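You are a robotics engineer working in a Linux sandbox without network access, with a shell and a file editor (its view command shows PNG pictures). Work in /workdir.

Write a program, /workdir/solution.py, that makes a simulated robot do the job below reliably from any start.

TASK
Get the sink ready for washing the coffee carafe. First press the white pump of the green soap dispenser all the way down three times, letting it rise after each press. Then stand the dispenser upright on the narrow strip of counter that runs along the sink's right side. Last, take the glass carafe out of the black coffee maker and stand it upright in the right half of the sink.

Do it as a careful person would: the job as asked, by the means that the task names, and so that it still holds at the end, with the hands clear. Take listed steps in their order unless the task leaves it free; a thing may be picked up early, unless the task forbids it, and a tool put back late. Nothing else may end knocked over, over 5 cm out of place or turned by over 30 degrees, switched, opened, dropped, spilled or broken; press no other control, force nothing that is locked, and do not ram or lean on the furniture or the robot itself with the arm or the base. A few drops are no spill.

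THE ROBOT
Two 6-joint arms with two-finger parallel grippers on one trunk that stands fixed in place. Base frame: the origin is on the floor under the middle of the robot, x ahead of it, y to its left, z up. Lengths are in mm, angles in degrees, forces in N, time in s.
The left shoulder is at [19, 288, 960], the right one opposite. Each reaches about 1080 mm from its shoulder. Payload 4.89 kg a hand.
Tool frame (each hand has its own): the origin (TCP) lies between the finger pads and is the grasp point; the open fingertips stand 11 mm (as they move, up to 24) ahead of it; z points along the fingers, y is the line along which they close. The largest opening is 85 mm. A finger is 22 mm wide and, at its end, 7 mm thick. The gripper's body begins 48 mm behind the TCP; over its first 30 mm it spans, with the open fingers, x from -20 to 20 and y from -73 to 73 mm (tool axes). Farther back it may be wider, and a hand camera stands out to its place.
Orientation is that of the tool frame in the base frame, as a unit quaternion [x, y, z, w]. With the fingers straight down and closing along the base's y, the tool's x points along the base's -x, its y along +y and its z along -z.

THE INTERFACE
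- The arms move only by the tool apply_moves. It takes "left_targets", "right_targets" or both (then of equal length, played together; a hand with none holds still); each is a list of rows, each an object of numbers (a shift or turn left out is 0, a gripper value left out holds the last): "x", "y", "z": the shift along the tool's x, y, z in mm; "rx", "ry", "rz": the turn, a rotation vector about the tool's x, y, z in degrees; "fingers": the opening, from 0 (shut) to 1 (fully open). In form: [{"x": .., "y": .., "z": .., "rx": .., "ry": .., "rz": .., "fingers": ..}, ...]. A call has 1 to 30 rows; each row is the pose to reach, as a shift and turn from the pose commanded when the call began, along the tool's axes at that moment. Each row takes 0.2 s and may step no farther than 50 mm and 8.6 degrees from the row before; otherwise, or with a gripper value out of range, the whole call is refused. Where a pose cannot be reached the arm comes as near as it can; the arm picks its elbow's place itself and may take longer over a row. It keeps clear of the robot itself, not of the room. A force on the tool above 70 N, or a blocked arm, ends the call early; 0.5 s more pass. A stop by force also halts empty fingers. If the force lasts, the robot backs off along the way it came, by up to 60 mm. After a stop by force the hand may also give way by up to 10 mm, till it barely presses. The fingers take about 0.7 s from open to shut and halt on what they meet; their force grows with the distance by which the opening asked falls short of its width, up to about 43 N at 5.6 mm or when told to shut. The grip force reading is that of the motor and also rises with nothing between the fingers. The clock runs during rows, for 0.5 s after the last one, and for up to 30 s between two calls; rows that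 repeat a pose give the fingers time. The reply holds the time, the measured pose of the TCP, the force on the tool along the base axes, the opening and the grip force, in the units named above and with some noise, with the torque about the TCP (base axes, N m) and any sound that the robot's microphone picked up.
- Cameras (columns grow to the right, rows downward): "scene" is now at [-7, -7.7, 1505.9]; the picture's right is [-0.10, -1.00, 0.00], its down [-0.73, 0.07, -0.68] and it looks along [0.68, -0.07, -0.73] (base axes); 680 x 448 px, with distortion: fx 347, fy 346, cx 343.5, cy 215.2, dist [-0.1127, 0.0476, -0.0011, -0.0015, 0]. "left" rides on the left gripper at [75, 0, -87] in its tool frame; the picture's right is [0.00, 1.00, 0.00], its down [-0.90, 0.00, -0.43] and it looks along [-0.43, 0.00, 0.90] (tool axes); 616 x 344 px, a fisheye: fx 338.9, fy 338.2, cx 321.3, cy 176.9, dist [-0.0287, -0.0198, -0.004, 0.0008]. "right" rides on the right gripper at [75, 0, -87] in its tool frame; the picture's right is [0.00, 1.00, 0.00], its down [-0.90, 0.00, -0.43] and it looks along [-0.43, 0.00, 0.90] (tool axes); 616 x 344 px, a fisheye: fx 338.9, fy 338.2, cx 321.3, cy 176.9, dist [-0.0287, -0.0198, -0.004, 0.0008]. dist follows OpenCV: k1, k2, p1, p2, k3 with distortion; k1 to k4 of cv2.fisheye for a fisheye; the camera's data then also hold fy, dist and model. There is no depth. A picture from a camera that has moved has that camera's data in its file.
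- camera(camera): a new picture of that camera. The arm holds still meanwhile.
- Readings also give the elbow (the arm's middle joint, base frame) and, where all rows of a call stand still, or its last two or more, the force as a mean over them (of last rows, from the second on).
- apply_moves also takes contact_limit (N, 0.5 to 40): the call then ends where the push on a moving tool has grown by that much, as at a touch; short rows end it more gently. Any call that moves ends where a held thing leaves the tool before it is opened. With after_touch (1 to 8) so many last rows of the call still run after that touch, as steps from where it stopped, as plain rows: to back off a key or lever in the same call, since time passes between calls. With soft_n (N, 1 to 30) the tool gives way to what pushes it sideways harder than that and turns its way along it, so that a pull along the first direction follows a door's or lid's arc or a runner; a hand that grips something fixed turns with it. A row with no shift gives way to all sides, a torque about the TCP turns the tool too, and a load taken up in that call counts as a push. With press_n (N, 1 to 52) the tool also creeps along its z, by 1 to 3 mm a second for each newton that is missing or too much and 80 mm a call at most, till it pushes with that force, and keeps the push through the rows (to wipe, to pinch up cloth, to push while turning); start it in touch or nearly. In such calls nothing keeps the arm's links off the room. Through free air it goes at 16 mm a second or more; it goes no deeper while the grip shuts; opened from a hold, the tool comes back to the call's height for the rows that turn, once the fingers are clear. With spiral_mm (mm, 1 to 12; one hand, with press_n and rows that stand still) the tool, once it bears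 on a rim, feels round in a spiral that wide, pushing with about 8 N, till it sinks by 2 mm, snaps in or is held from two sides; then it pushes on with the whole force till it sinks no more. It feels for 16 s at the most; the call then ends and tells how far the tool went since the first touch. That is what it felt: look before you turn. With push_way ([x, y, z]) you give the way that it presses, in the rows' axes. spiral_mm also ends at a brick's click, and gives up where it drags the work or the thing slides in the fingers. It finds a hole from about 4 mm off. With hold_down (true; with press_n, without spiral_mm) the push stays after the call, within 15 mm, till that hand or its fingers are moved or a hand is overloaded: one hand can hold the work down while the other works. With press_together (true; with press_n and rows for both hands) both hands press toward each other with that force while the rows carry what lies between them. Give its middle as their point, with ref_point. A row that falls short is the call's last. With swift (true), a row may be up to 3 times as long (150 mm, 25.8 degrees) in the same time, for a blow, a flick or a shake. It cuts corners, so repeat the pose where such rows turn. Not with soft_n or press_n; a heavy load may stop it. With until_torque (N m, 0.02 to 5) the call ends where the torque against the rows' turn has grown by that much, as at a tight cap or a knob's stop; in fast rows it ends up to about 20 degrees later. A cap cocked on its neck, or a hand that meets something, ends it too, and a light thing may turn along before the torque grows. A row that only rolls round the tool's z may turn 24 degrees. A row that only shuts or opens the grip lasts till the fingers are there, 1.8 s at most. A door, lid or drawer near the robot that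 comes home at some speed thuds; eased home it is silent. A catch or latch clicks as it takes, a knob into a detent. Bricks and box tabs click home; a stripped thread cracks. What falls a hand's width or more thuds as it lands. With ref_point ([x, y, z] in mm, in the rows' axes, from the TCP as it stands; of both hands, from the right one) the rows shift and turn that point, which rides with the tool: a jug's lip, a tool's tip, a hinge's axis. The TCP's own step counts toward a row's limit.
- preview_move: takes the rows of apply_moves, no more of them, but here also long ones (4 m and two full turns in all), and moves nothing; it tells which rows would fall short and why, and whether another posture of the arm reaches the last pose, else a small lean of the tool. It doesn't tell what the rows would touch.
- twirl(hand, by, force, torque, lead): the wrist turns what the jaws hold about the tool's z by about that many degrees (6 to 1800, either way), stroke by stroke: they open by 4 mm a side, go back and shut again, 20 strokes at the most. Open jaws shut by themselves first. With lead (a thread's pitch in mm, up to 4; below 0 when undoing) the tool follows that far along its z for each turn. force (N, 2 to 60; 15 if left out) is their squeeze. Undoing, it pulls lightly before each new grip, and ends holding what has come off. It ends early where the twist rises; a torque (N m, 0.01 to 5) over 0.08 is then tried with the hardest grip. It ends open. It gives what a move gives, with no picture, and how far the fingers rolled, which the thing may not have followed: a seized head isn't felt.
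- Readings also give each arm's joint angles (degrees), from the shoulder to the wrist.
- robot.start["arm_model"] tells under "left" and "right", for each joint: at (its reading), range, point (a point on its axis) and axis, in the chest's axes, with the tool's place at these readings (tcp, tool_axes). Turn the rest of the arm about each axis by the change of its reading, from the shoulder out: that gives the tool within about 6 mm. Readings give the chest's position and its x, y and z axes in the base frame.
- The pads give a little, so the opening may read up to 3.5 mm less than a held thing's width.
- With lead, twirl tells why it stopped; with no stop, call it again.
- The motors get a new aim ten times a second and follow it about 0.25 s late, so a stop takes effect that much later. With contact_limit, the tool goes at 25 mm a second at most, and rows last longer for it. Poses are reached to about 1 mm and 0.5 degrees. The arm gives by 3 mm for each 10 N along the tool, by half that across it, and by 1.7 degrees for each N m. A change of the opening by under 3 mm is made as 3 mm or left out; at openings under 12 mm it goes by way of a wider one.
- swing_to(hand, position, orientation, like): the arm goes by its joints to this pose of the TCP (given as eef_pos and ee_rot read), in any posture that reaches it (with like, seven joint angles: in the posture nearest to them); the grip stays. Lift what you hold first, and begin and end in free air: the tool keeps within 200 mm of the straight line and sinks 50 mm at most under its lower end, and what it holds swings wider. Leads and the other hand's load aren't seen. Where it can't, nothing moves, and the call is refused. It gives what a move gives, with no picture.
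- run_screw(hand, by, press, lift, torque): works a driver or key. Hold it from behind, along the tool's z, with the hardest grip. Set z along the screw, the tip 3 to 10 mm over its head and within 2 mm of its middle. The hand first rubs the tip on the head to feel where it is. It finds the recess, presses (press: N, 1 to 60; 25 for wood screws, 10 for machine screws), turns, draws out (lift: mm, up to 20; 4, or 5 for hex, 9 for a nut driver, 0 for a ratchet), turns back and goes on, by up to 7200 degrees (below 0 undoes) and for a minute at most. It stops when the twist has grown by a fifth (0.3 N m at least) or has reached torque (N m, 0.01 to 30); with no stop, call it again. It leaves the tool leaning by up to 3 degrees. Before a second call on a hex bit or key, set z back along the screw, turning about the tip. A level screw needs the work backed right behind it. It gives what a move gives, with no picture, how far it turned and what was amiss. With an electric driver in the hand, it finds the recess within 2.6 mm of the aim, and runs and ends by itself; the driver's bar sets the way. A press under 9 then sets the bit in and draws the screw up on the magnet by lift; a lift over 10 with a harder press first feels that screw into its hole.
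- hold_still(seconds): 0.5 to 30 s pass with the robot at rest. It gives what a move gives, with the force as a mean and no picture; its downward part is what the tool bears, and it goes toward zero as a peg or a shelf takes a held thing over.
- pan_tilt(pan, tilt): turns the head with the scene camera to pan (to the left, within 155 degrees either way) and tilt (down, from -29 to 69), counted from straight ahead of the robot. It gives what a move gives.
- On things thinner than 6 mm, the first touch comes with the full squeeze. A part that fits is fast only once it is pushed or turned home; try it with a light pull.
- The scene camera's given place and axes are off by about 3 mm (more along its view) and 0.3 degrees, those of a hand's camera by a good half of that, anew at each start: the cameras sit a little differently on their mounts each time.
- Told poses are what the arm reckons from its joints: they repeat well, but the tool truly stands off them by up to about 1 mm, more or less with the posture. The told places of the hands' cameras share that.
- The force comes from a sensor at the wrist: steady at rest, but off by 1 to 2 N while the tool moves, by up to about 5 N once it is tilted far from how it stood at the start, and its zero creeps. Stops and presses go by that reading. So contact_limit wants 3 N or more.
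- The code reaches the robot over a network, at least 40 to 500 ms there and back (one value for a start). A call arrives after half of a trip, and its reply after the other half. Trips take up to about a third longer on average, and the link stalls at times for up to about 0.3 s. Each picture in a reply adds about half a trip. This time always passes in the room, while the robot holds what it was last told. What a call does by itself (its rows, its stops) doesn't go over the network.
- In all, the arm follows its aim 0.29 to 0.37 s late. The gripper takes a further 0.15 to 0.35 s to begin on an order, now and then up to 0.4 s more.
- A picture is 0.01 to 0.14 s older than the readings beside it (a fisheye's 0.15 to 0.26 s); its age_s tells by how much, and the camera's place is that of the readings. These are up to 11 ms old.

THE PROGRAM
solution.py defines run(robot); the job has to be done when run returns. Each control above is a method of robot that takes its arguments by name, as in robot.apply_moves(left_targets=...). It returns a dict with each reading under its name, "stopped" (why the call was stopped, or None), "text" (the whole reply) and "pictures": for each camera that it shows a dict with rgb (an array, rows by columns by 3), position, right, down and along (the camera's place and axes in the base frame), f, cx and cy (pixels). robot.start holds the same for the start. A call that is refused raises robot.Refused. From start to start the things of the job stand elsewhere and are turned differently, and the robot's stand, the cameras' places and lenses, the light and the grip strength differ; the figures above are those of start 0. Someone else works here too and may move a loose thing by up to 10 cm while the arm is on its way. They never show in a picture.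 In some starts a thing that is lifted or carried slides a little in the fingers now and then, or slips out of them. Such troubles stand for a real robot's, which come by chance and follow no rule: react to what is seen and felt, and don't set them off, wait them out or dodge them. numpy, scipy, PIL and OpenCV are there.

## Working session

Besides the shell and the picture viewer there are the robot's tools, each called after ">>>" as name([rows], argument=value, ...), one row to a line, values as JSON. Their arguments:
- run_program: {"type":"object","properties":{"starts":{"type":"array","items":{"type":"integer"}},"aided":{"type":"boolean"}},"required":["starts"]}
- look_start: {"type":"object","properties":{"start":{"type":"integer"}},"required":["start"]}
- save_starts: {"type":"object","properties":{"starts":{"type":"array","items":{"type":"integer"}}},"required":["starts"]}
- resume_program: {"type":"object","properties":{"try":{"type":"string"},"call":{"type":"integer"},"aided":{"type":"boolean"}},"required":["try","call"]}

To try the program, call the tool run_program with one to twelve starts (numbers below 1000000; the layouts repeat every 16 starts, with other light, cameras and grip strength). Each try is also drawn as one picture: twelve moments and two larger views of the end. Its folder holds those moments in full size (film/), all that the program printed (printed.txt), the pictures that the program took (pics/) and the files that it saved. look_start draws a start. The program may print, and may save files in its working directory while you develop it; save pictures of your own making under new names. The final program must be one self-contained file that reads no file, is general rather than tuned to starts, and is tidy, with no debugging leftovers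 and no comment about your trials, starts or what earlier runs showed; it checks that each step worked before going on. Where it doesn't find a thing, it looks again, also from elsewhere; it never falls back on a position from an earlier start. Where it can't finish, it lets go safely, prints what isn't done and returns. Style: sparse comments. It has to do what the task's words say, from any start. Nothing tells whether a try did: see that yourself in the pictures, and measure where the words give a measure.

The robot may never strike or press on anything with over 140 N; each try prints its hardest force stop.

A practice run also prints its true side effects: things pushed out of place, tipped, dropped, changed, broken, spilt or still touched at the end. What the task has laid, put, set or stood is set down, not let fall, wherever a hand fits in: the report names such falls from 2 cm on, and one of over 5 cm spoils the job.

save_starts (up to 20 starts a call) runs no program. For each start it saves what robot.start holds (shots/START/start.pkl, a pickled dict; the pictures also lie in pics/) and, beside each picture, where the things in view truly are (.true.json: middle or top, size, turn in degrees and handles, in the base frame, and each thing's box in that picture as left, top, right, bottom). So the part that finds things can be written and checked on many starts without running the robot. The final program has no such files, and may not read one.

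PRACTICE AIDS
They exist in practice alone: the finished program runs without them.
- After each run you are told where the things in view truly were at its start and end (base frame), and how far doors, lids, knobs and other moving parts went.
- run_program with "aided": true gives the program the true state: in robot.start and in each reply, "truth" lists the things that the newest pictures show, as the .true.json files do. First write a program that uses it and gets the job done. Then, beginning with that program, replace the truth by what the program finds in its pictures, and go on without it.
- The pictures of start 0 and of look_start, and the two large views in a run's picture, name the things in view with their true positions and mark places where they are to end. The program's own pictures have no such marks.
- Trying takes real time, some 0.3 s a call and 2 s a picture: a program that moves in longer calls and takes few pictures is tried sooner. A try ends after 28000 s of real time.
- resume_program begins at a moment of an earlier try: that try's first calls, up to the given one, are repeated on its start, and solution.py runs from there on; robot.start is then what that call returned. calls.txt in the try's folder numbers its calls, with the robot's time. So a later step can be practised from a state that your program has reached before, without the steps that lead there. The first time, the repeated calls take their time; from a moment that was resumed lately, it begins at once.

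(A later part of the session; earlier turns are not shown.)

```bash
cd /workdir; sed -n 420,840p solution.py
```

```text
        rows = np.resize(flat, (-(-len(flat) // 512), 512, 2))
        values = cv2.remap(image, rows, None, cv2.INTER_LINEAR)
        return values.reshape(-1, *image.shape[2:])[:len(flat)].reshape(pixels.shape[:-1] + image.shape[2:])

    def shows(self, pixels):
        free = (1 - self.hidden).astype(np.float32)
        free[:2], free[-2:], free[:, :2], free[:, -2:] = 0, 0, 0, 0
        return self.read(free, pixels) > 0.9

    def step(self, pixels, normals, layer, blur):
        """How much the given layers rise across an edge with these normals."""
        if blur not in self.slopes:
            smooth = [cv2.GaussianBlur(image, (0, 0), blur) for image in self.layers]
            slopes = np.dstack([cv2.Sobel(image, -1, dx, 1 - dx) for image in smooth for dx in (1, 0)])
            self.slopes[blur] = slopes * np.float32(np.hypot(blur, 1.2) * 2.5 / 8)
        slope = self.read(self.slopes[blur], pixels)
        slope = np.where((layer == LIGHT)[..., None], slope[..., :2], slope[..., 2:])
        rise = dot(slope, normals)
        return rise * rise ** 2 / (dot(slope, slope) + 1e-6)

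    def edges(self, P, along):
        """Pixels of edge points, and normals toward the edges' left."""
        pixels = self.project(P)
        d = self.project(P + along) - pixels
        return pixels, d[..., ::-1] * [1, -1] / (norm(d)[..., None] + 1e-9)


class Lines:
    """Straight edges, each lighter on its left."""

    def __init__(self, lines, spacing):
        ends = np.array(lines, float)
        counts = (norm(ends[:, 1] - ends[:, 0]) / spacing).astype(int)
        self.points = np.vstack([np.linspace(a, b, n) for (a, b), n in zip(ends, counts)])
        along = np.repeat(ends[:, 1] - ends[:, 0], counts, 0)
        self.along = along / norm(along)[:, None]

    def outline(self, T, view):
        return self.points, self.along, np.full(len(self.points), LIGHT)


class Shape:
    """Convex parts as (corners, layer, sign of the part against its ground, parts that cover its rim)."""

    def __init__(self, spacing, lowest=-1.0, **parts):
        self.spacing, self.lowest, self.parts = spacing, lowest, parts

    def outline(self, T, view):
        pixels = {name: view.project(carry(T, part[0])).astype(np.float32) for name, part in self.parts.items()}
        hulls = {name: cv2.convexHull(p, returnPoints=False)[:, 0] for name, p in pixels.items()}
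        found = [(np.zeros((0, 3)), np.zeros((0, 3)), np.zeros(0, int))]
        for name, (corners, layer, sign, covers) in self.parts.items():
            if not sign or len(hulls[name]) < 3:
                continue
            loop = corners[np.r_[hulls[name], hulls[name][0]]]
            sides = np.diff(loop, axis=0)
            marks = np.r_[0, np.cumsum(norm(sides))]
            at = np.arange(self.spacing / 2, marks[-1], self.spacing)
            i = np.searchsorted(marks, at) - 1
            along = sides[i] / norm(sides[i])[:, None]
            P = loop[i] + along * (at - marks[i])[:, None]
            keep, seen = P[:, 2] > self.lowest, view.project(carry(T, P))
            for other in covers:
                hull = pixels[other][hulls[other]]
                keep &= np.array([cv2.pointPolygonTest(hull, tuple(p), True) < -2 for p in seen])
            found.append((P[keep], -sign * along[keep], np.full(keep.sum(), layer)))
        return tuple(np.concatenate(column) for column in zip(*found))


def lathe(*profile):
    return np.vstack([ring(*level) for level in profile])


def slab(outline, *heights):
    x, y = np.transpose(outline)
    return np.vstack([vec(x, side * y, z) for side in (1, -1) for z in heights])


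KITCHEN_EDGES = [((-188, -70, 874), (-188, 800, 874)), ((30, -83, 882), (-180, -83, 882)),
                 ((41, -1000, 874), (41, -110, 874)), ((210, 95, 912), (-90, 95, 912)),
                 ((-134, 150, 912), (-134, 520, 912)), ((253, 150, 913), (253, 580, 913)),
                 ((-170, 400, 120), (-170, -70, 120)), ((-150, -76, 80), (50, -76, 80)),
                 ((63, -130, 135), (63, -680, 135))]
KITCHEN = Lines(KITCHEN_EDGES, 20)

PAD_STRIP = np.array([((11.8, 43.6, 6), (11.8, 43.6, -26)), ((11.8, 44, -27.2), (11.8, 48.2, -27.2)),
                      ((11.8, 48.7, -26), (11.8, 48.7, -5))])
OPEN_FINGERS = Lines(np.vstack([PAD_STRIP, PAD_STRIP[:, ::-1] * [1, -1, 1]]), 1)

HEAD = slab(HEAD_OUTLINE, PUMP_TOP, PUMP_TOP - 10.5)
PUMP = Shape(2, head=(HEAD, LIGHT, 1, ()))
DISPENSER = Shape(
    3, 62,
    head=(HEAD, LIGHT, 1, ("stem", "collar")),
    stem=(lathe((4, 4, 156), (7, 7, 132)), LIGHT, 0, ()),
    collar=(lathe((16, 16, 117), (16, 16, 130.5), (13, 13, 132.5)), LIGHT, 1, ("head", "stem")),
    body=(lathe((36, 23, 0), (40, 25, 10), (40, 25, 65), (38, 24, 80), (28, 19, 92), (10, 10, 112)),
          GREEN, 1, ("head", "stem", "collar")))

GLASS = lathe((44, 44, 0), (52, 52, 14), (56.5, 56.5, 28), (57.5, 57.5, 38), (53.5, 53.5, 56), (44, 44, 94))
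BAND = lathe((47.5, 47.5, 93.5), (47.5, 47.5, 111))
CARAFE = Shape(
    4,
    bar=(lathe((3, 6.5, 30), (3, 6.5, 92)) + [90, 0, 0], LIGHT, -1, ("bridge",)),
    bridge=(np.vstack([ring(6.5, 4, 0, 12)[:, [2, 0, 1]] + [x, 0, z] for x, z in ((46, 106), (80, 103), (90, 92))]),
            LIGHT, -1, ("bar", "band")),
    band=(BAND, LIGHT, -1, ("bar", "bridge")),
    glass=(GLASS, LIGHT, 1, ("bar", "bridge", "band")))
# The hand's camera sees a held carafe from below, where the glass hides the band.
HELD_CARAFE = Shape(4, **dict(CARAFE.parts, band=(BAND, LIGHT, 0, ())))

MACHINE_PLAN = np.array([(72, 20), (54, 52), (20, 71), (-90, 71), (-131, 62), (-139, 20)])
MACHINE = Shape(
    10,
    top=(slab(MACHINE_PLAN, 252, 240), LIGHT, -1, ("basket", "column")),
    basket=(lathe((63, 63, 164), (64, 64, 220)), LIGHT, -1, ("top", "column", "band")),
    column=(slab([(-62, 71), *MACHINE_PLAN[3:]], 10, 220), LIGHT, -1, ("top", "basket", "base", "glass", "band")),
    base=(slab([(80, 20), (62, 50), *MACHINE_PLAN[2:]], 2, 23), LIGHT, -1, ("column", "glass")),
    band=(BAND + [0, 0, 32], LIGHT, 0, ()),
    glass=(GLASS + [0, 0, 32], LIGHT, 1, ("band", "basket")))


def likeness(view, outline, poses, blur):
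    """How well the picture's edges bear out an outline at each of the poses."""
    P, along, layer = outline
    if not len(P):
        return np.zeros(len(poses))
    pixels, normals = view.edges(carry(poses, P), along @ np.swapaxes(poses[:, :3, :3], 1, 2))
    seen = view.shows(pixels)
    rise = np.tanh(view.step(pixels, normals, layer, blur) / 0.3)
    return (rise * seen).sum(1) / np.maximum(seen.sum(1), 0.6 * len(P))


def matches(view, outline, T, reach):
    """For the outline's points in view: the nearest edge's offset in pixels, and its strength."""
    P, along, layer = outline
    pixels, normals = view.edges(carry(T, P), along @ T[:3, :3].T)
    seen = view.shows(pixels) if len(P) else np.zeros(0, bool)
    if not seen.any():
        return P[seen], normals[seen], np.zeros(0), np.zeros(0)
    P, pixels, normals, layer = P[seen], pixels[seen], normals[seen], layer[seen]
    offsets = np.arange(-reach, reach + 0.1, 0.25)
    rise = view.step(pixels[:, None] + normals[:, None] * offsets[:, None], normals[:, None], layer[:, None], 0.7)
    peak = np.zeros(rise.shape, bool)
    peak[:, 1:-1] = (rise[:, 1:-1] >= rise[:, :-2]) & (rise[:, 1:-1] > rise[:, 2:])
    rise = np.where(peak, np.maximum(rise, 0), 0)
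    best = (np.sqrt(rise) * np.exp(-0.5 * (offsets / reach) ** 2)).argmax(1)
    return P, normals, offsets[best], np.tanh((rise[np.arange(len(P)), best] / 0.16) ** 2)


STANDING = (30, 30, 0, 0, 0, 20)


def refine(model, views, T, loose=STANDING, reaches=(8, 5, 4, 3, 2.5, 2.5), pivot=(0, 0, 0)):
    """Fits a pose to the edges; loose tells how far it may shift and turn about the pivot,
    in its own axes. Gives the pose and the share of the outline that was found."""
    loose, change = np.array(loose, float), np.zeros(6)
    free = np.flatnonzero(loose)
    centre = pose(pivot)

    def moved(c):
        return T @ centre @ pose(c[..., :3], c[..., 3:]) @ inverse(centre)

    for reach in reaches:
        now, nudged = moved(change), moved(change + 0.1 * np.eye(6)[free])
        slopes, offsets, strengths = [], [], []
        for view in views:
            P, normals, offset, strength = matches(view, model.outline(now, view), now, reach)
            shift = view.project(carry(nudged, P)) - view.project(carry(now, P))
            slopes.append(dot(shift, normals).T / 0.1)
            offsets.append(offset)
            strengths.append(strength)
        J, offset, strength = np.vstack(slopes), np.concatenate(offsets), np.concatenate(strengths)
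        if len(offset) < 12:
            return T, 0.0
        prior, step = 4 / loose[free] ** 2, np.zeros(len(free))
        for _ in range(5):
            weight = strength / (1 + ((offset - J @ step) / (0.4 * reach)) ** 2)
            step = np.linalg.solve(J.T * weight @ J + np.diag(prior), J.T * weight @ offset - prior * change[free])
        change[free] += step
    return moved(change), float(np.mean(strength * (np.abs(offset - J @ step) < 1.5)))


def search(model, views, groups, blur, apart_by=(25, 25), loose=STANDING):
    """The best fit from groups of trial poses; the poses of a group look much alike."""
    poses = np.concatenate(groups)
    scores = np.concatenate([sum(likeness(view, model.outline(group[len(group) // 2], view), group, blur)
                                 for view in views) for group in groups])
    fits = []
    for _ in range(8):
        first = poses[scores.argmax()]
        fits.append(refine(model, views, first, loose, reaches=(3 * blur, 2 * blur, 4, 3, 2.5)))
        near = norm(place(poses) - place(first)) < apart_by[0]
        alike = np.einsum("nij,ij->n", poses[:, :3, :3], first[:3, :3]) > 1 + 2 * np.cos(np.radians(apart_by[1]))
        scores[near & alike] = -np.inf
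    return refine(model, views, max(fits, key=lambda fit: fit[1])[0], loose, reaches=(3, 2.5, 2.5))


def find_kitchen(views):
    """Tries the places and headings from which a robot might face the sink."""
    x, y, heading = grid(range(-950, -299, 25), range(-900, 501, 25), range(-70, 111, 4))
    poses = inverse(upright(x, y, 0, heading))
    outline = Lines(KITCHEN_EDGES, 70).outline(None, None)
    scores = np.concatenate([sum(likeness(view, outline, part, 7) for view in views)
                             for part in np.array_split(poses, 20)])
    return search(KITCHEN, views, [poses[np.argsort(-scores)[:600]]], 5, (50, 6), (60, 60, 0, 0, 0, 6))


def find_machine(views, kitchen):
    x, y = grid(range(110, 301, 15), range(-800, -149, 15))
    return search(MACHINE, views, [kitchen @ upright(x, y, COUNTER, yaw) for yaw in range(75, 290, 15)], 3)


def find_standing(model, view, places, spacing):
    """Finds an upright thing at one of the places, then the turn that explains most of its edges."""
    fits = [(None, 0.0)]
    cells = np.round(places / 160)
    for cell in np.unique(cells, axis=0):
        near = places[(cells == cell).all(1)]
        blur = int(np.clip(0.5 * spacing * view.picture["f"] / norm(near.mean(0) + 90 * UP - view.position), 2, 8))
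        fits.append(search(model, [view], [pose(near, (0, 0, yaw)) for yaw in range(0, 360, 20)], blur))
    T, quality = max(fits, key=lambda fit: fit[1])
    if not quality:
        return None, 0.0
    turned = T @ upright(0, 0, 0, np.arange(0, 360, 3))
    found = [(matches(view, model.outline(U, view), U, 3)[3] - 0.25).sum() for U in turned]
    return refine(model, [view], turned[np.argmax(found)], reaches=(5, 4, 3, 2.5, 2.5))


def standing_places(kitchen, spacing):
    """Places on the sink's floor and on the counters."""
    x, y = grid(range(-170, 330, spacing), range(-700, 650, spacing))
    P = np.vstack([vec(x, y, SINK_FLOOR), vec(x, y, COUNTER)])
    borne = (kitchen_gap(P) < 0.5) & (kitchen_gap(P + 20 * UP) > 10)
    return carry(kitchen, P[borne])


def find_dispenser(view, kitchen):
    places = standing_places(kitchen, 4)
    pixels = view.project(places[:, None] + ring(18, 18, 82, 8))
    green = (view.read(view.layers[GREEN], pixels) > 0.3).mean(1)
    return find_standing(DISPENSER, view, places[green > max(0.2, 0.35 * green.max())], 5)


def find_carafe(view, places, spacing):
    """Keeps the places where something light stands under something dark, and tries those."""
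    toward = view.position - places
    toward[:, 2] = 0
    front = places + 47 * toward / norm(toward)[:, None]
    side = np.cross(UP, toward) / norm(toward)[:, None]
    across = front[:, None] + side[:, None] * np.array([-22, -11, 0, 11, 22])[:, None]
    glass, band = (view.project(across + z * UP) for z in (76, 102))
    contrast = view.read(view.layers[LIGHT], glass) - view.read(view.layers[LIGHT], band)
    contrast = np.median(contrast * view.shows(glass) * view.shows(band), axis=1)
    best = np.argsort(-contrast)[:300]
    return find_standing(CARAFE, view, places[best[contrast[best] > 0.25]], spacing)


def find_again(model, view, T):
    x, y = grid(range(-33, 34, 3), range(-33, 34, 3))
    return search(model, [view], [T @ upright(x, y, 0, yaw) for yaw in (-5, 0, 5)], 5, (6, 90), (10, 10, 0, 0, 0, 3))


def pump_is_down(view, T):
    scores = likeness(view, PUMP.outline(T, view), raised(T, -np.arange(PUMP_TRAVEL + 1)), 1.5)
    return scores[4:].max() > max(scores[:3].max() + 0.12, 0.45)


def find_held_dispenser(view, T):
    return search(DISPENSER, [view], [raised(T, -np.arange(0, 31, 2))], 3, (5, 90), (2, 2, 8, 2, 2, 3))


def tipped(pinch, angle, shift=(0, 0, 0)):
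    """A thing's change of pose when it tips away from its handle, about the pinched point."""
    return pose(np.add(pinch, shift), vec(0, -np.asarray(angle), 0)) @ pose(-np.asarray(pinch))


def find_held_carafe(view, T, pinch):
    x, z = grid((-6, 0, 6, 12), range(-18, 13, 6))
    groups = [T @ tipped(pinch, angle, vec(x, 0, z)) for angle in range(-8, 81, 4)]
    return search(HELD_CARAFE, [view], groups, 4, (10, 6), (12, 3, 12, 2, 10, 2))


# ---------------------------------------------------------------- moving

ROW = ("x", "y", "z", "rx", "ry", "rz")
OPEN = 85.0


class Trouble(Exception):
    pass


class OutOfReach(Trouble):
    pass


def eased(corners, step):
    """Poses along the corners, at most a step apart, that start and end gently."""
    corners = np.array(corners)
    distance, angle = apart(corners[:-1], corners[1:])
    marks = np.r_[0, np.cumsum(np.maximum(distance, 6 * angle) + 1e-6)]
    done, stride, poses = 0.0, 0.0, []
    while done < marks[-1]:
        stride = min(stride + 8, step, max(np.sqrt(16 * (marks[-1] - done)) - 4, 2))
        done = min(done + stride, marks[-1])
        leg = min(np.searchsorted(marks, done), len(marks) - 1) - 1
        share = (done - marks[leg]) / (marks[leg + 1] - marks[leg])
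        poses.append(between(corners[leg], corners[leg + 1], [share])[0])
    return np.array(poses + 2 * poses[-1:])


class Arm:
    def __init__(self, robot, hand, room):
        self.robot, self.hand, self.room = robot, hand, room
        self.note(robot.start)
        # The open fingers' place in the picture tells how the camera sits on its mount.
        view = View(robot.start["pictures"][hand])
        fit, quality = refine(OPEN_FINGERS, [view], self.tool, (3, 3, 3, 0, 0, 0), (12, 12, 8, 5, 3, 2.5))
        self.mount_error = -place(inverse(self.tool) @ fit) * (quality > 0.75)

    def note(self, reply):
        self.stopped = reply.get("stopped")
        turn = Rotation.from_quat(reply[self.hand + "_ee_rot"]).as_rotvec(degrees=True)
        self.tool = pose(reply[self.hand + "_eef_pos"], turn)
        self.opening = reply[self.hand + "_opening"]
        self.push_up = reply[self.hand + "_force"][2]
        self.room.things[self.hand] = arm_balls(self.hand, self.tool, self.opening)

    def send(self, poses, opening=None, **options):
        D = inverse(self.tool) @ poses
        rows = [dict(zip(ROW, map(float, row))) for row in np.column_stack([place(D), turn_of(D)])]
        if opening is not None:
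            rows = [dict(row, fingers=opening / OPEN) for row in rows]
        self.note(self.robot.apply_moves(**{self.hand + "_targets": rows}, **options))
        return not self.stopped

    def follow(self, corners, step=40.0, opening=None, **options):
        poses = eased([self.tool, *corners], step)
        for part in np.array_split(poses, -(-len(poses) // 26)):
            if not self.send(part, opening, **options):
                return False
            distance, angle = apart(self.tool, part[-1])
            if distance > 9 or angle > 1.8:
                return False
        return True

    def travel(self, goal, opening):
        corners = self.room.route(self.hand, self.tool, goal, max(opening, self.opening))
        return corners is not None and self.follow(corners, opening=opening)

    def grip(self, opening):
        self.send(np.array([self.tool] * 3), opening)

    def at_height(self, z):
        return raised(self.tool, z - place(self.tool)[2])

    def wait(self, seconds):
        self.note(self.robot.hold_still(seconds=seconds))

    def view(self, picture=None):
        picture = picture or self.robot.camera(camera=self.hand)["pictures"][self.hand]
        view = View(picture, self.tool[:3, :3] @ self.mount_error)
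        view.hide_fingers(self.tool, self.opening)
        return view

    def winding(self, poses):
        return winding(self.hand, self.tool, poses)

    def go_to_best(self, poses, cost, opening, enough):
        merit = self.room.merit(self.hand, [poses], opening, enough=enough)
        cost = cost + 0.01 * apart(self.tool, poses)[0] + 0.05 * self.winding(poses)
        score = np.where(merit > 5, merit - cost, -np.inf)
        return any(score[k] > -np.inf and self.travel(poses[k], opening) for k in np.argsort(-score)[:4])

    def aim_camera(self, target, used, pitch, distance, azimuth=0.0, askew_cost=0.0):
        """Turns the hand's camera on the target, away from the places already used."""
        askew, more, farther = grid(range(-90, 91, 15), (-10, 0, 10, 20, 30), (0, 0.2, 0.45))
        cameras = backed(pose(target) @ leaning(azimuth + askew, pitch + more), distance * (1 + farther))
        cost = askew_cost * np.abs(askew) + 0.4 * np.abs(more) + 40 * farther
        for camera in used:
            cost += 60 * np.exp(-(norm(place(cameras) - camera) / 120) ** 2)
        return self.go_to_best(cameras @ inverse(HAND_CAMERA), cost, OPEN, 50)

    def tuck_in(self):
        x, y, z, azimuth = grid(range(50, 401, 50), range(300, 701, 80), (1100, 1175, 1250), (0, 30, 60))
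        side = SIDE[self.hand]
        poses = pose(vec(x, side * y, z)) @ leaning(side * azimuth, 0)
        if not self.go_to_best(poses, 0.2 * norm(vec(x, y, z) - [200, 560, 1175]), OPEN, 100):
            raise Trouble("the %s arm can't be put out of the way" % self.hand)


# ---------------------------------------------------------------- the two things

class Thing:
    """pose is where it was last seen or left; sure, whether it has stayed there since a look."""

    def __init__(self, room):
        self.room, self.pose, self.sure = room, None, False

    def settle(self, T, sure):
        self.pose, self.sure = T, sure
        self.room.things[self.name] = moved_balls(T, self.solid)

    def in_kitchen(self):
        return place(inverse(self.room.kitchen) @ self.pose)

    def load(self, grip):
        """Its balls in the tool's frame, with room for slipping in the fingers."""
        foot = self.solid[self.solid[:, 2] < 45]
        slipped = [moved_balls(tipped(place(grip), angle, -slide * UP), foot) for angle, slide in self.slips]
        return moved_balls(inverse(grip), np.vstack([self.solid, *slipped]))

    def has_slid(self, arm, grip):
        """Whether it needs a fresh grip before it is carried any farther."""
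        return False

    def righting(self, arm, grip):
        """Shifts of the hand that would roll it upright on its foot, if it has tipped in the fingers."""
        return None
```

```bash
cd /workdir; sed -n 840,1260p solution.py
```

```text
    def outlook(self, target):
        return 20, 340

    def plain_in(self, view):
        return view.shows(view.project(carry(self.pose, self.solid[:, :3]))).mean() > 0.8

    def way_out(self):
        return [raised(self.pose, self.way_in[-1])]


class Dispenser(Thing):
    name, shape, solid = "dispenser", DISPENSER, DISPENSER_BALLS
    opening, widths, approach, way_in, faintest = 64.0, (27.0, 36.0), 70.0, (55,), 0.15
    slips = [(0, 25)]
    haunts = [(50, 260, SINK_FLOOR), (50, 450, SINK_FLOOR), (50, 0, COUNTER)]

    def find(self, view):
        return find_dispenser(view, self.room.kitchen)

    def grips(self):
        G, lean, height, fit = collar_grips()
        return G, 0.15 * lean + height - 4 * np.minimum(fit, 3.5)

    def has_slid(self, arm, grip):
        planned = arm.tool @ inverse(grip)
        T, quality = find_held_dispenser(arm.view(), planned)
        return arm.opening < self.widths[0] or (quality > 0.3 and place(planned)[2] - place(T)[2] > 8)

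    def goals(self):
        x, yaw = grid((60, 80, 100), range(0, 360, 10))
        return self.room.kitchen @ upright(x, -3, COUNTER, yaw), -0.1 * x

    def leave(self, tool):
        return backed(tool, self.approach)

    def arrived(self):
        x, y, z = self.in_kitchen()
        return abs(x) < 140 and abs(y + 3) < 25 and abs(z - COUNTER) < 5


class Carafe(Thing):
    name, shape, solid = "carafe", CARAFE, CARAFE_BALLS
    opening, widths, approach, way_in, faintest = 45.0, (9.0, 18.0), 60.0, (205, 160, 120), 0.45
    slips = [(25, 8), (55, 8)]
    haunts = [(50, 260, SINK_FLOOR), (50, 0, COUNTER), (150, -350, COUNTER)]

    def find(self, view):
        x, y = grid(range(-30, 31, 4), range(-30, 31, 4))
        fit = find_carafe(view, carry(self.room.machine, vec(x, y, HOT_PLATE - COUNTER)), 4)
        if fit[1] > 0.55:
            return fit
        return find_carafe(view, standing_places(self.room.kitchen, 7), 7)

    def in_machine(self, at):
        return norm(at - carry(self.room.machine, [[0, 0, HOT_PLATE - COUNTER]])[0]) < 50

    def handle_side(self, most):
        """The way its handle points, brought to within so much of the machine's front."""
        return yaw_of(self.room.machine) + np.clip(yaw_of(inverse(self.room.machine) @ self.pose), -most, most)

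    def outlook(self, target):
        return (60, 320, self.handle_side(75) + 180, 0.8) if self.in_machine(target) else (30, 380)

    def plain_in(self, view):
        # The black handle is lost against the black machine unless the glass is behind it.
        x, y, _ = carry(inverse(self.pose), [view.position])[0]
        return super().plain_in(view) and (abs(y) < 0.4 * x or not self.in_machine(place(self.pose)))

    def grips(self):
        H, lean = handle_grips()
        return H, 0.2 * lean

    def righting(self, arm, grip):
        planned = arm.tool @ inverse(grip)
        T, quality = find_held_carafe(arm.view(), planned, place(grip))
        if quality < 0.4:
            return None
        angles = np.linspace(max(-turn_of(inverse(planned) @ T)[1], 0), 0, 40)
        pinch = place(inverse(T) @ arm.tool)
        height = pinch[2] - carry(tipped(pinch, angles), GLASS)[..., 2].min(1)
        # A little more than rolling takes, so that the edge drags rather than jams.
        back = 1.15 * np.cumsum(height) * np.radians(angles[-2])
        return np.outer(back, planned[:3, 0]) + np.outer(height - height[0], UP)

    def goals(self):
        x, y, yaw = grid(range(0, 131, 20), (205, 224, 243), range(0, 360, 10))
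        return self.room.kitchen @ upright(x, y, SINK_FLOOR, yaw), 0.03 * np.hypot(x - 60, 3 * (y - 224))

    def way_out(self):
        if not self.in_machine(place(self.pose)):
            return super().way_out()
        way = np.radians(self.handle_side(30))
        return [pose(vec(out * np.cos(way), out * np.sin(way), up)) @ self.pose
                for out, up in ((0, 10), (145, 10), (160, 70))]

    def leave(self, tool):
        in_sink = (place(tool)[..., 2] < COUNTER)[..., None, None]
        return np.where(in_sink, raised(tool, 110), backed(tool, self.approach))

    def arrived(self):
        x, y, z = self.in_kitchen()
        return abs(x - 60) < 105 and abs(y - 224) < 45 and abs(z - SINK_FLOOR) < 5


# ---------------------------------------------------------------- the job

PRESSES, FULL_PRESS, HOVER = 3, 20.0, 15.0
EMPTY, BORNE, STROKE = 4.0, 2.3, 45.0


def cramp(merit):
    """A cost that grows ever faster as the room round the arm shrinks."""
    return (30 - merit) ** 2 / 40


def sameness(grips, tried):
    """A cost for grips much like those that were tried in vain."""
    return sum(8 * (apart(grips, T)[1] < 15) for T in tried)


class Job:
    def __init__(self, robot):
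        self.robot, self.room = robot, Room()
        self.arm, self.idle = Arm(robot, "left", self.room), Arm(robot, "right", self.room)
        self.dispenser, self.carafe = Dispenser(self.room), Carafe(self.room)
        self.hand_views = [arm.view(robot.start["pictures"][arm.hand]) for arm in (self.arm, self.idle)]
        self.scene_views = [self.scene(robot.start["pictures"]["scene"])]
        self.held, self.hanging, self.presses = None, 0.0, 0

    def scene(self, picture=None):
        view = View(picture or self.robot.camera(camera="scene")["pictures"]["scene"])
        for hand in SIDE:
            view.hide_balls(self.room.things[hand])
        return view

    def look_round(self, find, enough, what):
        for pan in (0, 40, -40, None):
            T, quality = find(self.hand_views + self.scene_views)
            if quality > enough:
                return T
            if pan is not None:
                self.robot.pan_tilt(pan=pan, tilt=42)
                self.scene_views.append(self.scene())
        raise Trouble("the %s wasn't found" % what)

    def survey(self):
        room = self.room
        room.kitchen = self.look_round(find_kitchen, 0.42, "sink")
        machine, quality = find_machine(self.hand_views + self.scene_views, room.kitchen)
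        room.machine = machine if quality > 0.5 else None
        self.idle.tuck_in()
        self.scene_views.append(self.scene())
        room.machine = self.look_round(lambda views: find_machine(views, room.kitchen), 0.5, "coffee maker")
        x, y, _ = place(room.machine)
        self.carafe.settle(upright(x, y, HOT_PLATE, np.degrees(np.arctan2(-y, -x))), False)
        self.glimpse(self.dispenser, self.scene_views[-1])

    def glimpse(self, thing, view):
        T, quality = thing.find(view)
        if quality > 0.65:
            thing.settle(T, False)
        return quality > 0.65

    def refit_room(self, view):
        room = self.room
        self.hand_views.append(view)
        room.kitchen = refine(KITCHEN, self.hand_views[:5], room.kitchen, (8, 8, 0, 0, 0, 0.5),
                              (4, 3, 2.5), pivot=(0, 200, COUNTER))[0]

    def locate(self, thing):
        """Looks where the thing is thought to be, then from elsewhere and at other places."""
        used, haunts = [], itertools.cycle(carry(self.room.kitchen, thing.haunts))
        hunch, last = thing.pose is not None, None
        for attempt in range(8):
            target = place(thing.pose) if hunch else next(haunts)
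            if self.arm.aim_camera(target + 70 * UP, used, *thing.outlook(target)):
                view = self.arm.view()
                used.append(view.position)
                self.refit_room(view)
                T, quality = thing.find(view)
                if quality > 0.55:
                    alike = last is not None and np.less(apart(last, T), (8, 8)).all()
                    thing.settle(T, False)
                    thing.sure, hunch, last = alike or thing.plain_in(view), True, T
                    if thing.sure:
                        return
                    continue
            hunch = self.glimpse(thing, self.scene()) or (hunch and attempt == 0)
        raise Trouble("the %s wasn't found standing" % thing.name)

    def still_there(self, thing):
        """A close look that trims the thing's place, or finds that it has gone."""
        T, quality = find_again(thing.shape, self.arm.view(), thing.pose)
        thing.sure = quality > thing.faintest and apart(T, thing.pose)[0] < 8
        if thing.sure or quality > 0.5:
            thing.settle(T, thing.sure)
        return thing.sure

    def pump(self):
        arm, thing, tried = self.arm, self.dispenser, []
        touches, lean = pump_touches()
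        for _ in range(7):
            if not thing.sure:
                self.locate(thing)
            on_top = pose(place(raised(thing.pose, PUMP_TOP))) @ touches
            path = [raised(on_top, -16), raised(on_top, HOVER), backed(raised(on_top, HOVER), 50)]
            merit = self.room.merit(arm.hand, path, 0, ignore=[thing.name])
            cost = 0.25 * lean + 0.05 * arm.winding(on_top) + sameness(touches, tried)
            best = np.where(merit > 0, merit - cost, -np.inf).argmax()
            if merit[best] <= 0:
                raise OutOfReach("the pump is out of reach")
            tried.append(touches[best])
            if not (arm.travel(path[-1][best], 0) and self.still_there(thing)):
                continue
            while self.presses < PRESSES and self.press(touches[best]):
                self.presses += 1
            arm.follow([backed(arm.tool, 50)], 20)
            if self.presses == PRESSES:
                return
            thing.sure = False
        raise Trouble("the pump was pressed %d times" % self.presses)

    def press(self, touch):
        """One press, down to where the pump stops giving, and time for it to rise."""
        arm = self.arm

        def over_pump(height):
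            return pose(place(raised(self.dispenser.pose, PUMP_TOP + height))) @ touch

        if not (arm.follow([over_pump(HOVER)], 5, contact_limit=5) and self.still_there(self.dispenser)):
            return False
        free = arm.push_up
        arm.follow([over_pump(HOVER / 2), over_pump(-PUMP_TRAVEL)], 5, contact_limit=FULL_PRESS)
        for _ in range(10):
            sunk = place(over_pump(0))[2] - place(arm.tool)[2]
            if arm.push_up - free > FULL_PRESS or sunk > PUMP_TRAVEL + 8:
                break
            arm.follow([raised(arm.tool, -3)], 3)
        pressed = arm.push_up - free > FULL_PRESS and abs(sunk - PUMP_TRAVEL) < 6
        arm.follow([over_pump(HOVER + 10)], 8)
        for _ in range(5):
            arm.wait(2.0)
            if not pump_is_down(arm.view(), self.dispenser.pose):
                return pressed
        raise Trouble("the pump doesn't rise")

    def plan(self, thing, tried):
        """A grip, a goal that this grip can serve, and the way there."""
        room, hand, own = self.room, self.arm.hand, [thing.name]
        (grips, grip_cost), (goals, goal_cost), out = thing.grips(), thing.goals(), thing.way_out()
        held = thing.pose @ grips
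        taking = room.merit(hand, [backed(held, thing.approach), held, *(T @ grips for T in out)],
                            thing.opening, ignore=own)
        grip_cost = grip_cost + cramp(taking) + 0.03 * self.arm.winding(held) + sameness(grips, tried)
        options = []
        for k in np.argsort(grip_cost):
            if taking[k] > 0 and len(options) < 30:
                put = goals @ grips[k]
                merit = room.merit(hand, [put, thing.leave(put), *(raised(put, h) for h in thing.way_in)],
                                   thing.opening, ignore=own)
                cost = grip_cost[k] + goal_cost + cramp(merit) + 0.04 * winding(hand, held[k], put)
                cost = np.where(merit > 0, cost, np.inf)
                if merit.max() > 0:
                    options.append((cost.min(), k, cost.argmin()))
        for _, k, j in sorted(options)[:10]:
            way_in = [raised(goals[j] @ grips[k], h) for h in thing.way_in]
            way = room.route(hand, out[-1] @ grips[k], way_in[0], thing.widths[1], thing.load(grips[k]), own)
            if way is not None:
                return grips[k], goals[j], way + way_in[1:]
        raise OutOfReach("there is no way to move the " + thing.name)

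    def holds(self, thing):
        return thing.widths[0] < self.arm.opening < thing.widths[1]

    def take(self, thing, grip):
        arm = self.arm
        if not (arm.travel(backed(thing.pose @ grip, thing.approach), thing.opening) and self.still_there(thing)):
            return False
        held = thing.pose @ grip
        if arm.follow([backed(held, thing.approach - 10), held], 5, contact_limit=6) and self.still_there(thing):
            arm.grip(0)
            if self.holds(thing):
                self.held = thing
                return True
        self.release(thing)
        return False

    def release(self, thing):
        arm = self.arm
        if self.held:
            arm.grip(arm.opening + 3)
        arm.grip(thing.opening)
        self.held, thing.sure = None, False
        arm.follow([thing.leave(arm.tool)], 5, contact_limit=10)

    def convey(self, corners, step, **options):
        """Follows the corners with a load, going on if it has merely slid in the fingers."""
        arm = self.arm
        for _ in range(4):
            poses, width = eased([arm.tool, *corners], 5), arm.opening
            arrived = arm.follow(corners, step, **options)
            if arm.stopped:
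                arm.grip(0)
            if arm.opening < EMPTY:
                self.held = None
                return False
            if arrived or abs(arm.opening - width) < 2:
                return arrived
            corners = poses[min(apart(poses, arm.tool)[0].argmin() + 1, len(poses) - 1):]
        return False

    def touch_down(self, height):
        """Lowers the load until it touches, which should happen with the tool at this height."""
        arm = self.arm
        arm.wait(0.5)
        self.hanging = arm.push_up
        for z in [*np.arange(place(arm.tool)[2] - 45, height + 10, -45), height - 6]:
            if not self.convey([arm.at_height(z)], 2.5, contact_limit=4) or arm.push_up - self.hanging > BORNE / 2:
                break
        return self.held is not None

    def roll_upright(self, thing, grip, put):
        """Rights a load that has tipped in the fingers, in short strokes that end over the same spot.
        Gives the tool's height at which it will stand flat."""
        arm, lowest = self.arm, place(put)[2]
        for _ in range(8):
            shifts = thing.righting(arm, grip) if self.held else None
            if shifts is None:
                break
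            z, drop = place(arm.tool)[2], -shifts[-1, 2]
            if drop < 18 or z < lowest + 10:
                return max(z - drop - 3, lowest)
            shifts = shifts[(norm(shifts[:, :2]) < STROKE) & (shifts[:, 2] > max(-drop, lowest - z) + 6)]
            stroke = pose(shifts - shifts[-1] * [1, 1, 0]) @ raised(put, z - 2 - lowest)
            self.convey([raised(arm.tool, 15), raised(stroke[0], 17), *stroke], 2.5, contact_limit=12)
        return lowest

    def unload(self, height):
        """Goes on down until the load's weight is borne."""
        arm = self.arm
        if self.holds(self.held) and 3 < place(arm.tool)[2] - height < 110:
            # It may touch with one edge only; a light push rights it.
            arm.follow([arm.at_height(height - 2)], 2, contact_limit=7)
        for _ in range(8):
            arm.wait(1.0)
            if arm.push_up - self.hanging > BORNE or arm.opening < EMPTY:
                return True
            if not arm.follow([raised(arm.tool, -1)], 2):
                break
        return False

    def deliver(self, thing, grip, goal, way, may_regrip):
        """Stands the load at the goal, or back where it was if it has slid or is blocked; gives its pose."""
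        arm, out = self.arm, [T @ grip for T in thing.way_out()]
        lifted = self.convey(out, 5, contact_limit=10)
        there = lifted and not (may_regrip and thing.has_slid(arm, grip)) and self.convey(way, 25)
        if self.held and not there:
            goal, trail = thing.pose, np.array([out[0], *eased([*out, *way], 5)])
            self.convey(trail[apart(trail, arm.tool)[0].argmin()::-1], 5, contact_limit=10)
        height = place(goal @ grip)[2]
        if self.held and self.touch_down(height) and there:
            height = self.roll_upright(thing, grip, goal @ grip)
        if not self.held:
            return self.room.landing(arm.tool @ inverse(grip))
        if self.unload(height) or (there and place(arm.tool)[2] < height + 3):
            return goal
        raise Trouble("nothing bears the " + thing.name)

    def shift(self, thing):
        tried = []
        for _ in range(7):
            if not thing.sure:
                self.locate(thing)
            if thing.arrived():
                return
            grip, goal, way = self.plan(thing, tried)
            tried.append(grip)
            if self.take(thing, grip):
                thing.settle(self.deliver(thing, grip, goal, way, len(tried) < 4), False)
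                self.release(thing)
        raise Trouble("the %s wouldn't stay where it belongs" % thing.name)

    def recheck(self):
        self.dispenser.sure = False
        self.shift(self.dispenser)

    def with_either_arm(self, step):
        for _ in range(2):
            with contextlib.suppress(OutOfReach):
                return step()
            self.arm.tuck_in()
            self.arm, self.idle = self.idle, self.arm
            self.dispenser.sure = self.carafe.sure = False
        return step()

    def let_go(self):
        """Stands a held thing on what is under it, and takes the hand away."""
        lowest = SINK_FLOOR + HANDLE_HEIGHT
        with contextlib.suppress(self.robot.Refused):
            if self.held and self.touch_down(lowest) and self.unload(lowest):
                self.release(self.held)


def run(robot):
    job = Job(robot)
    steps = [("press the pump three times", job.pump),
             ("stand the dispenser on the strip", lambda: job.shift(job.dispenser)),
             ("stand the carafe in the sink", lambda: job.shift(job.carafe)),
             ("check that the dispenser still stands on the strip", job.recheck)]
    try:
        job.survey()
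        while steps:
            job.with_either_arm(steps[0][1])
            steps.pop(0)
        print("Done.")
    except (Trouble, robot.Refused) as trouble:
        job.let_go()
        print("Stopped: %s. Not done: %s." % (trouble, "; ".join(name for name, _ in steps)))
```

```bash
cd /workdir/dev; grep -H "in hand" ../runs/035*/log.txt | cut -c1-200 | head -40
```

```text
../runs/035_start10/log.txt:      in hand q 0.76 dispenser moved [-1.8 -0.5  0.2] planned foot 814.5 [[574.0, 682.0, 883.0] yaw 12.0 tilt 1 [814.0, 952.0]]
../runs/035_start10/log.txt:      in hand q 0.80 angle -0.7 slide [0.2 0.1 0.7] [[647.0, 704.0, 816.0] yaw 131.0 tilt 1 [760.0, 873.0]]
../runs/035_start15/log.txt:      in hand q 0.85 dispenser moved [ 3.1 -1.5 -0.2] planned foot 814.2 [[930.0, 92.0, 883.0] yaw 98.0 tilt 0 [814.0, 951.0]]
../runs/035_start15/log.txt:      in hand q 0.85 angle 6.7 slide [ 1.  -1.6 -5.2] [[964.0, -46.0, 819.0] yaw 105.0 tilt 3 [759.0, 879.0]]
../runs/035_start16/log.txt:      in hand q 0.60 dispenser moved [-1.2  0.5 -1.2] planned foot 814.6 [[942.0, 92.0, 883.0] yaw 83.0 tilt 1 [814.0, 952.0]]
../runs/035_start16/log.txt:      in hand q 0.79 angle 0.2 slide [ 0.2 -0.6 -0. ] [[931.0, 59.0, 816.0] yaw 95.0 tilt 0 [760.0, 871.0]]
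../runs/035_start21/log.txt:      in hand q 0.76 dispenser moved [-0.4  2.   0.5] planned foot 813.9 [[564.0, 704.0, 882.0] yaw -39.0 tilt 0 [814.0, 951.0]]
../runs/035_start21/log.txt:      in hand q 0.78 angle 3.0 slide [ 2.7  1.4 -2.7] [[679.0, 656.0, 816.0] yaw 120.0 tilt 0 [760.0, 871.0]]
../runs/035_start22/log.txt:      in hand q 0.71 dispenser moved [-0.3  1.5  0.7] planned foot 814.4 [[643.0, 620.0, 883.0] yaw -57.0 tilt 1 [814.0, 952.0]]
../runs/035_start22/log.txt:      in hand q 0.75 angle 2.7 slide [ 2.6 -0.5  1.3] [[583.0, 655.0, 821.0] yaw 121.0 tilt 3 [761.0, 881.0]]
../runs/035_start23/log.txt:      in hand q 0.62 dispenser moved [-1.7  0.8 -1.5] planned foot 815.0 [[761.0, 751.0, 883.0] yaw 145.0 tilt 1 [814.0, 952.0]]
../runs/035_start23/log.txt:      in hand q 0.79 angle -0.1 slide [-0.9 -0.5  0.6] [[630.0, 706.0, 816.0] yaw 121.0 tilt 0 [760.0, 871.0]]
../runs/035_start4/log.txt:      in hand q 0.75 dispenser moved [-2.5  0.2  1.4] planned foot 814.4 [[916.0, 67.0, 883.0] yaw -168.0 tilt 1 [814.0, 952.0]]
../runs/035_start4/log.txt:      in hand q 0.90 angle 3.0 slide [ 2.7 -0.8 -4.7] [[964.0, -3.0, 816.0] yaw 105.0 tilt 0 [760.0, 871.0]]
../runs/035_start9/log.txt:      in hand q 0.77 dispenser moved [-2.1 -0.4  3. ] planned foot 814.4 [[586.0, 650.0, 883.0] yaw -58.0 tilt 0 [814.0, 952.0]]
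../runs/035_start9/log.txt:      in hand q 0.80 angle -0.2 slide [-1.4 -1.5 -1. ] [[629.0, 705.0, 816.0] yaw 120.0 tilt 1 [759.0, 872.0]]
```

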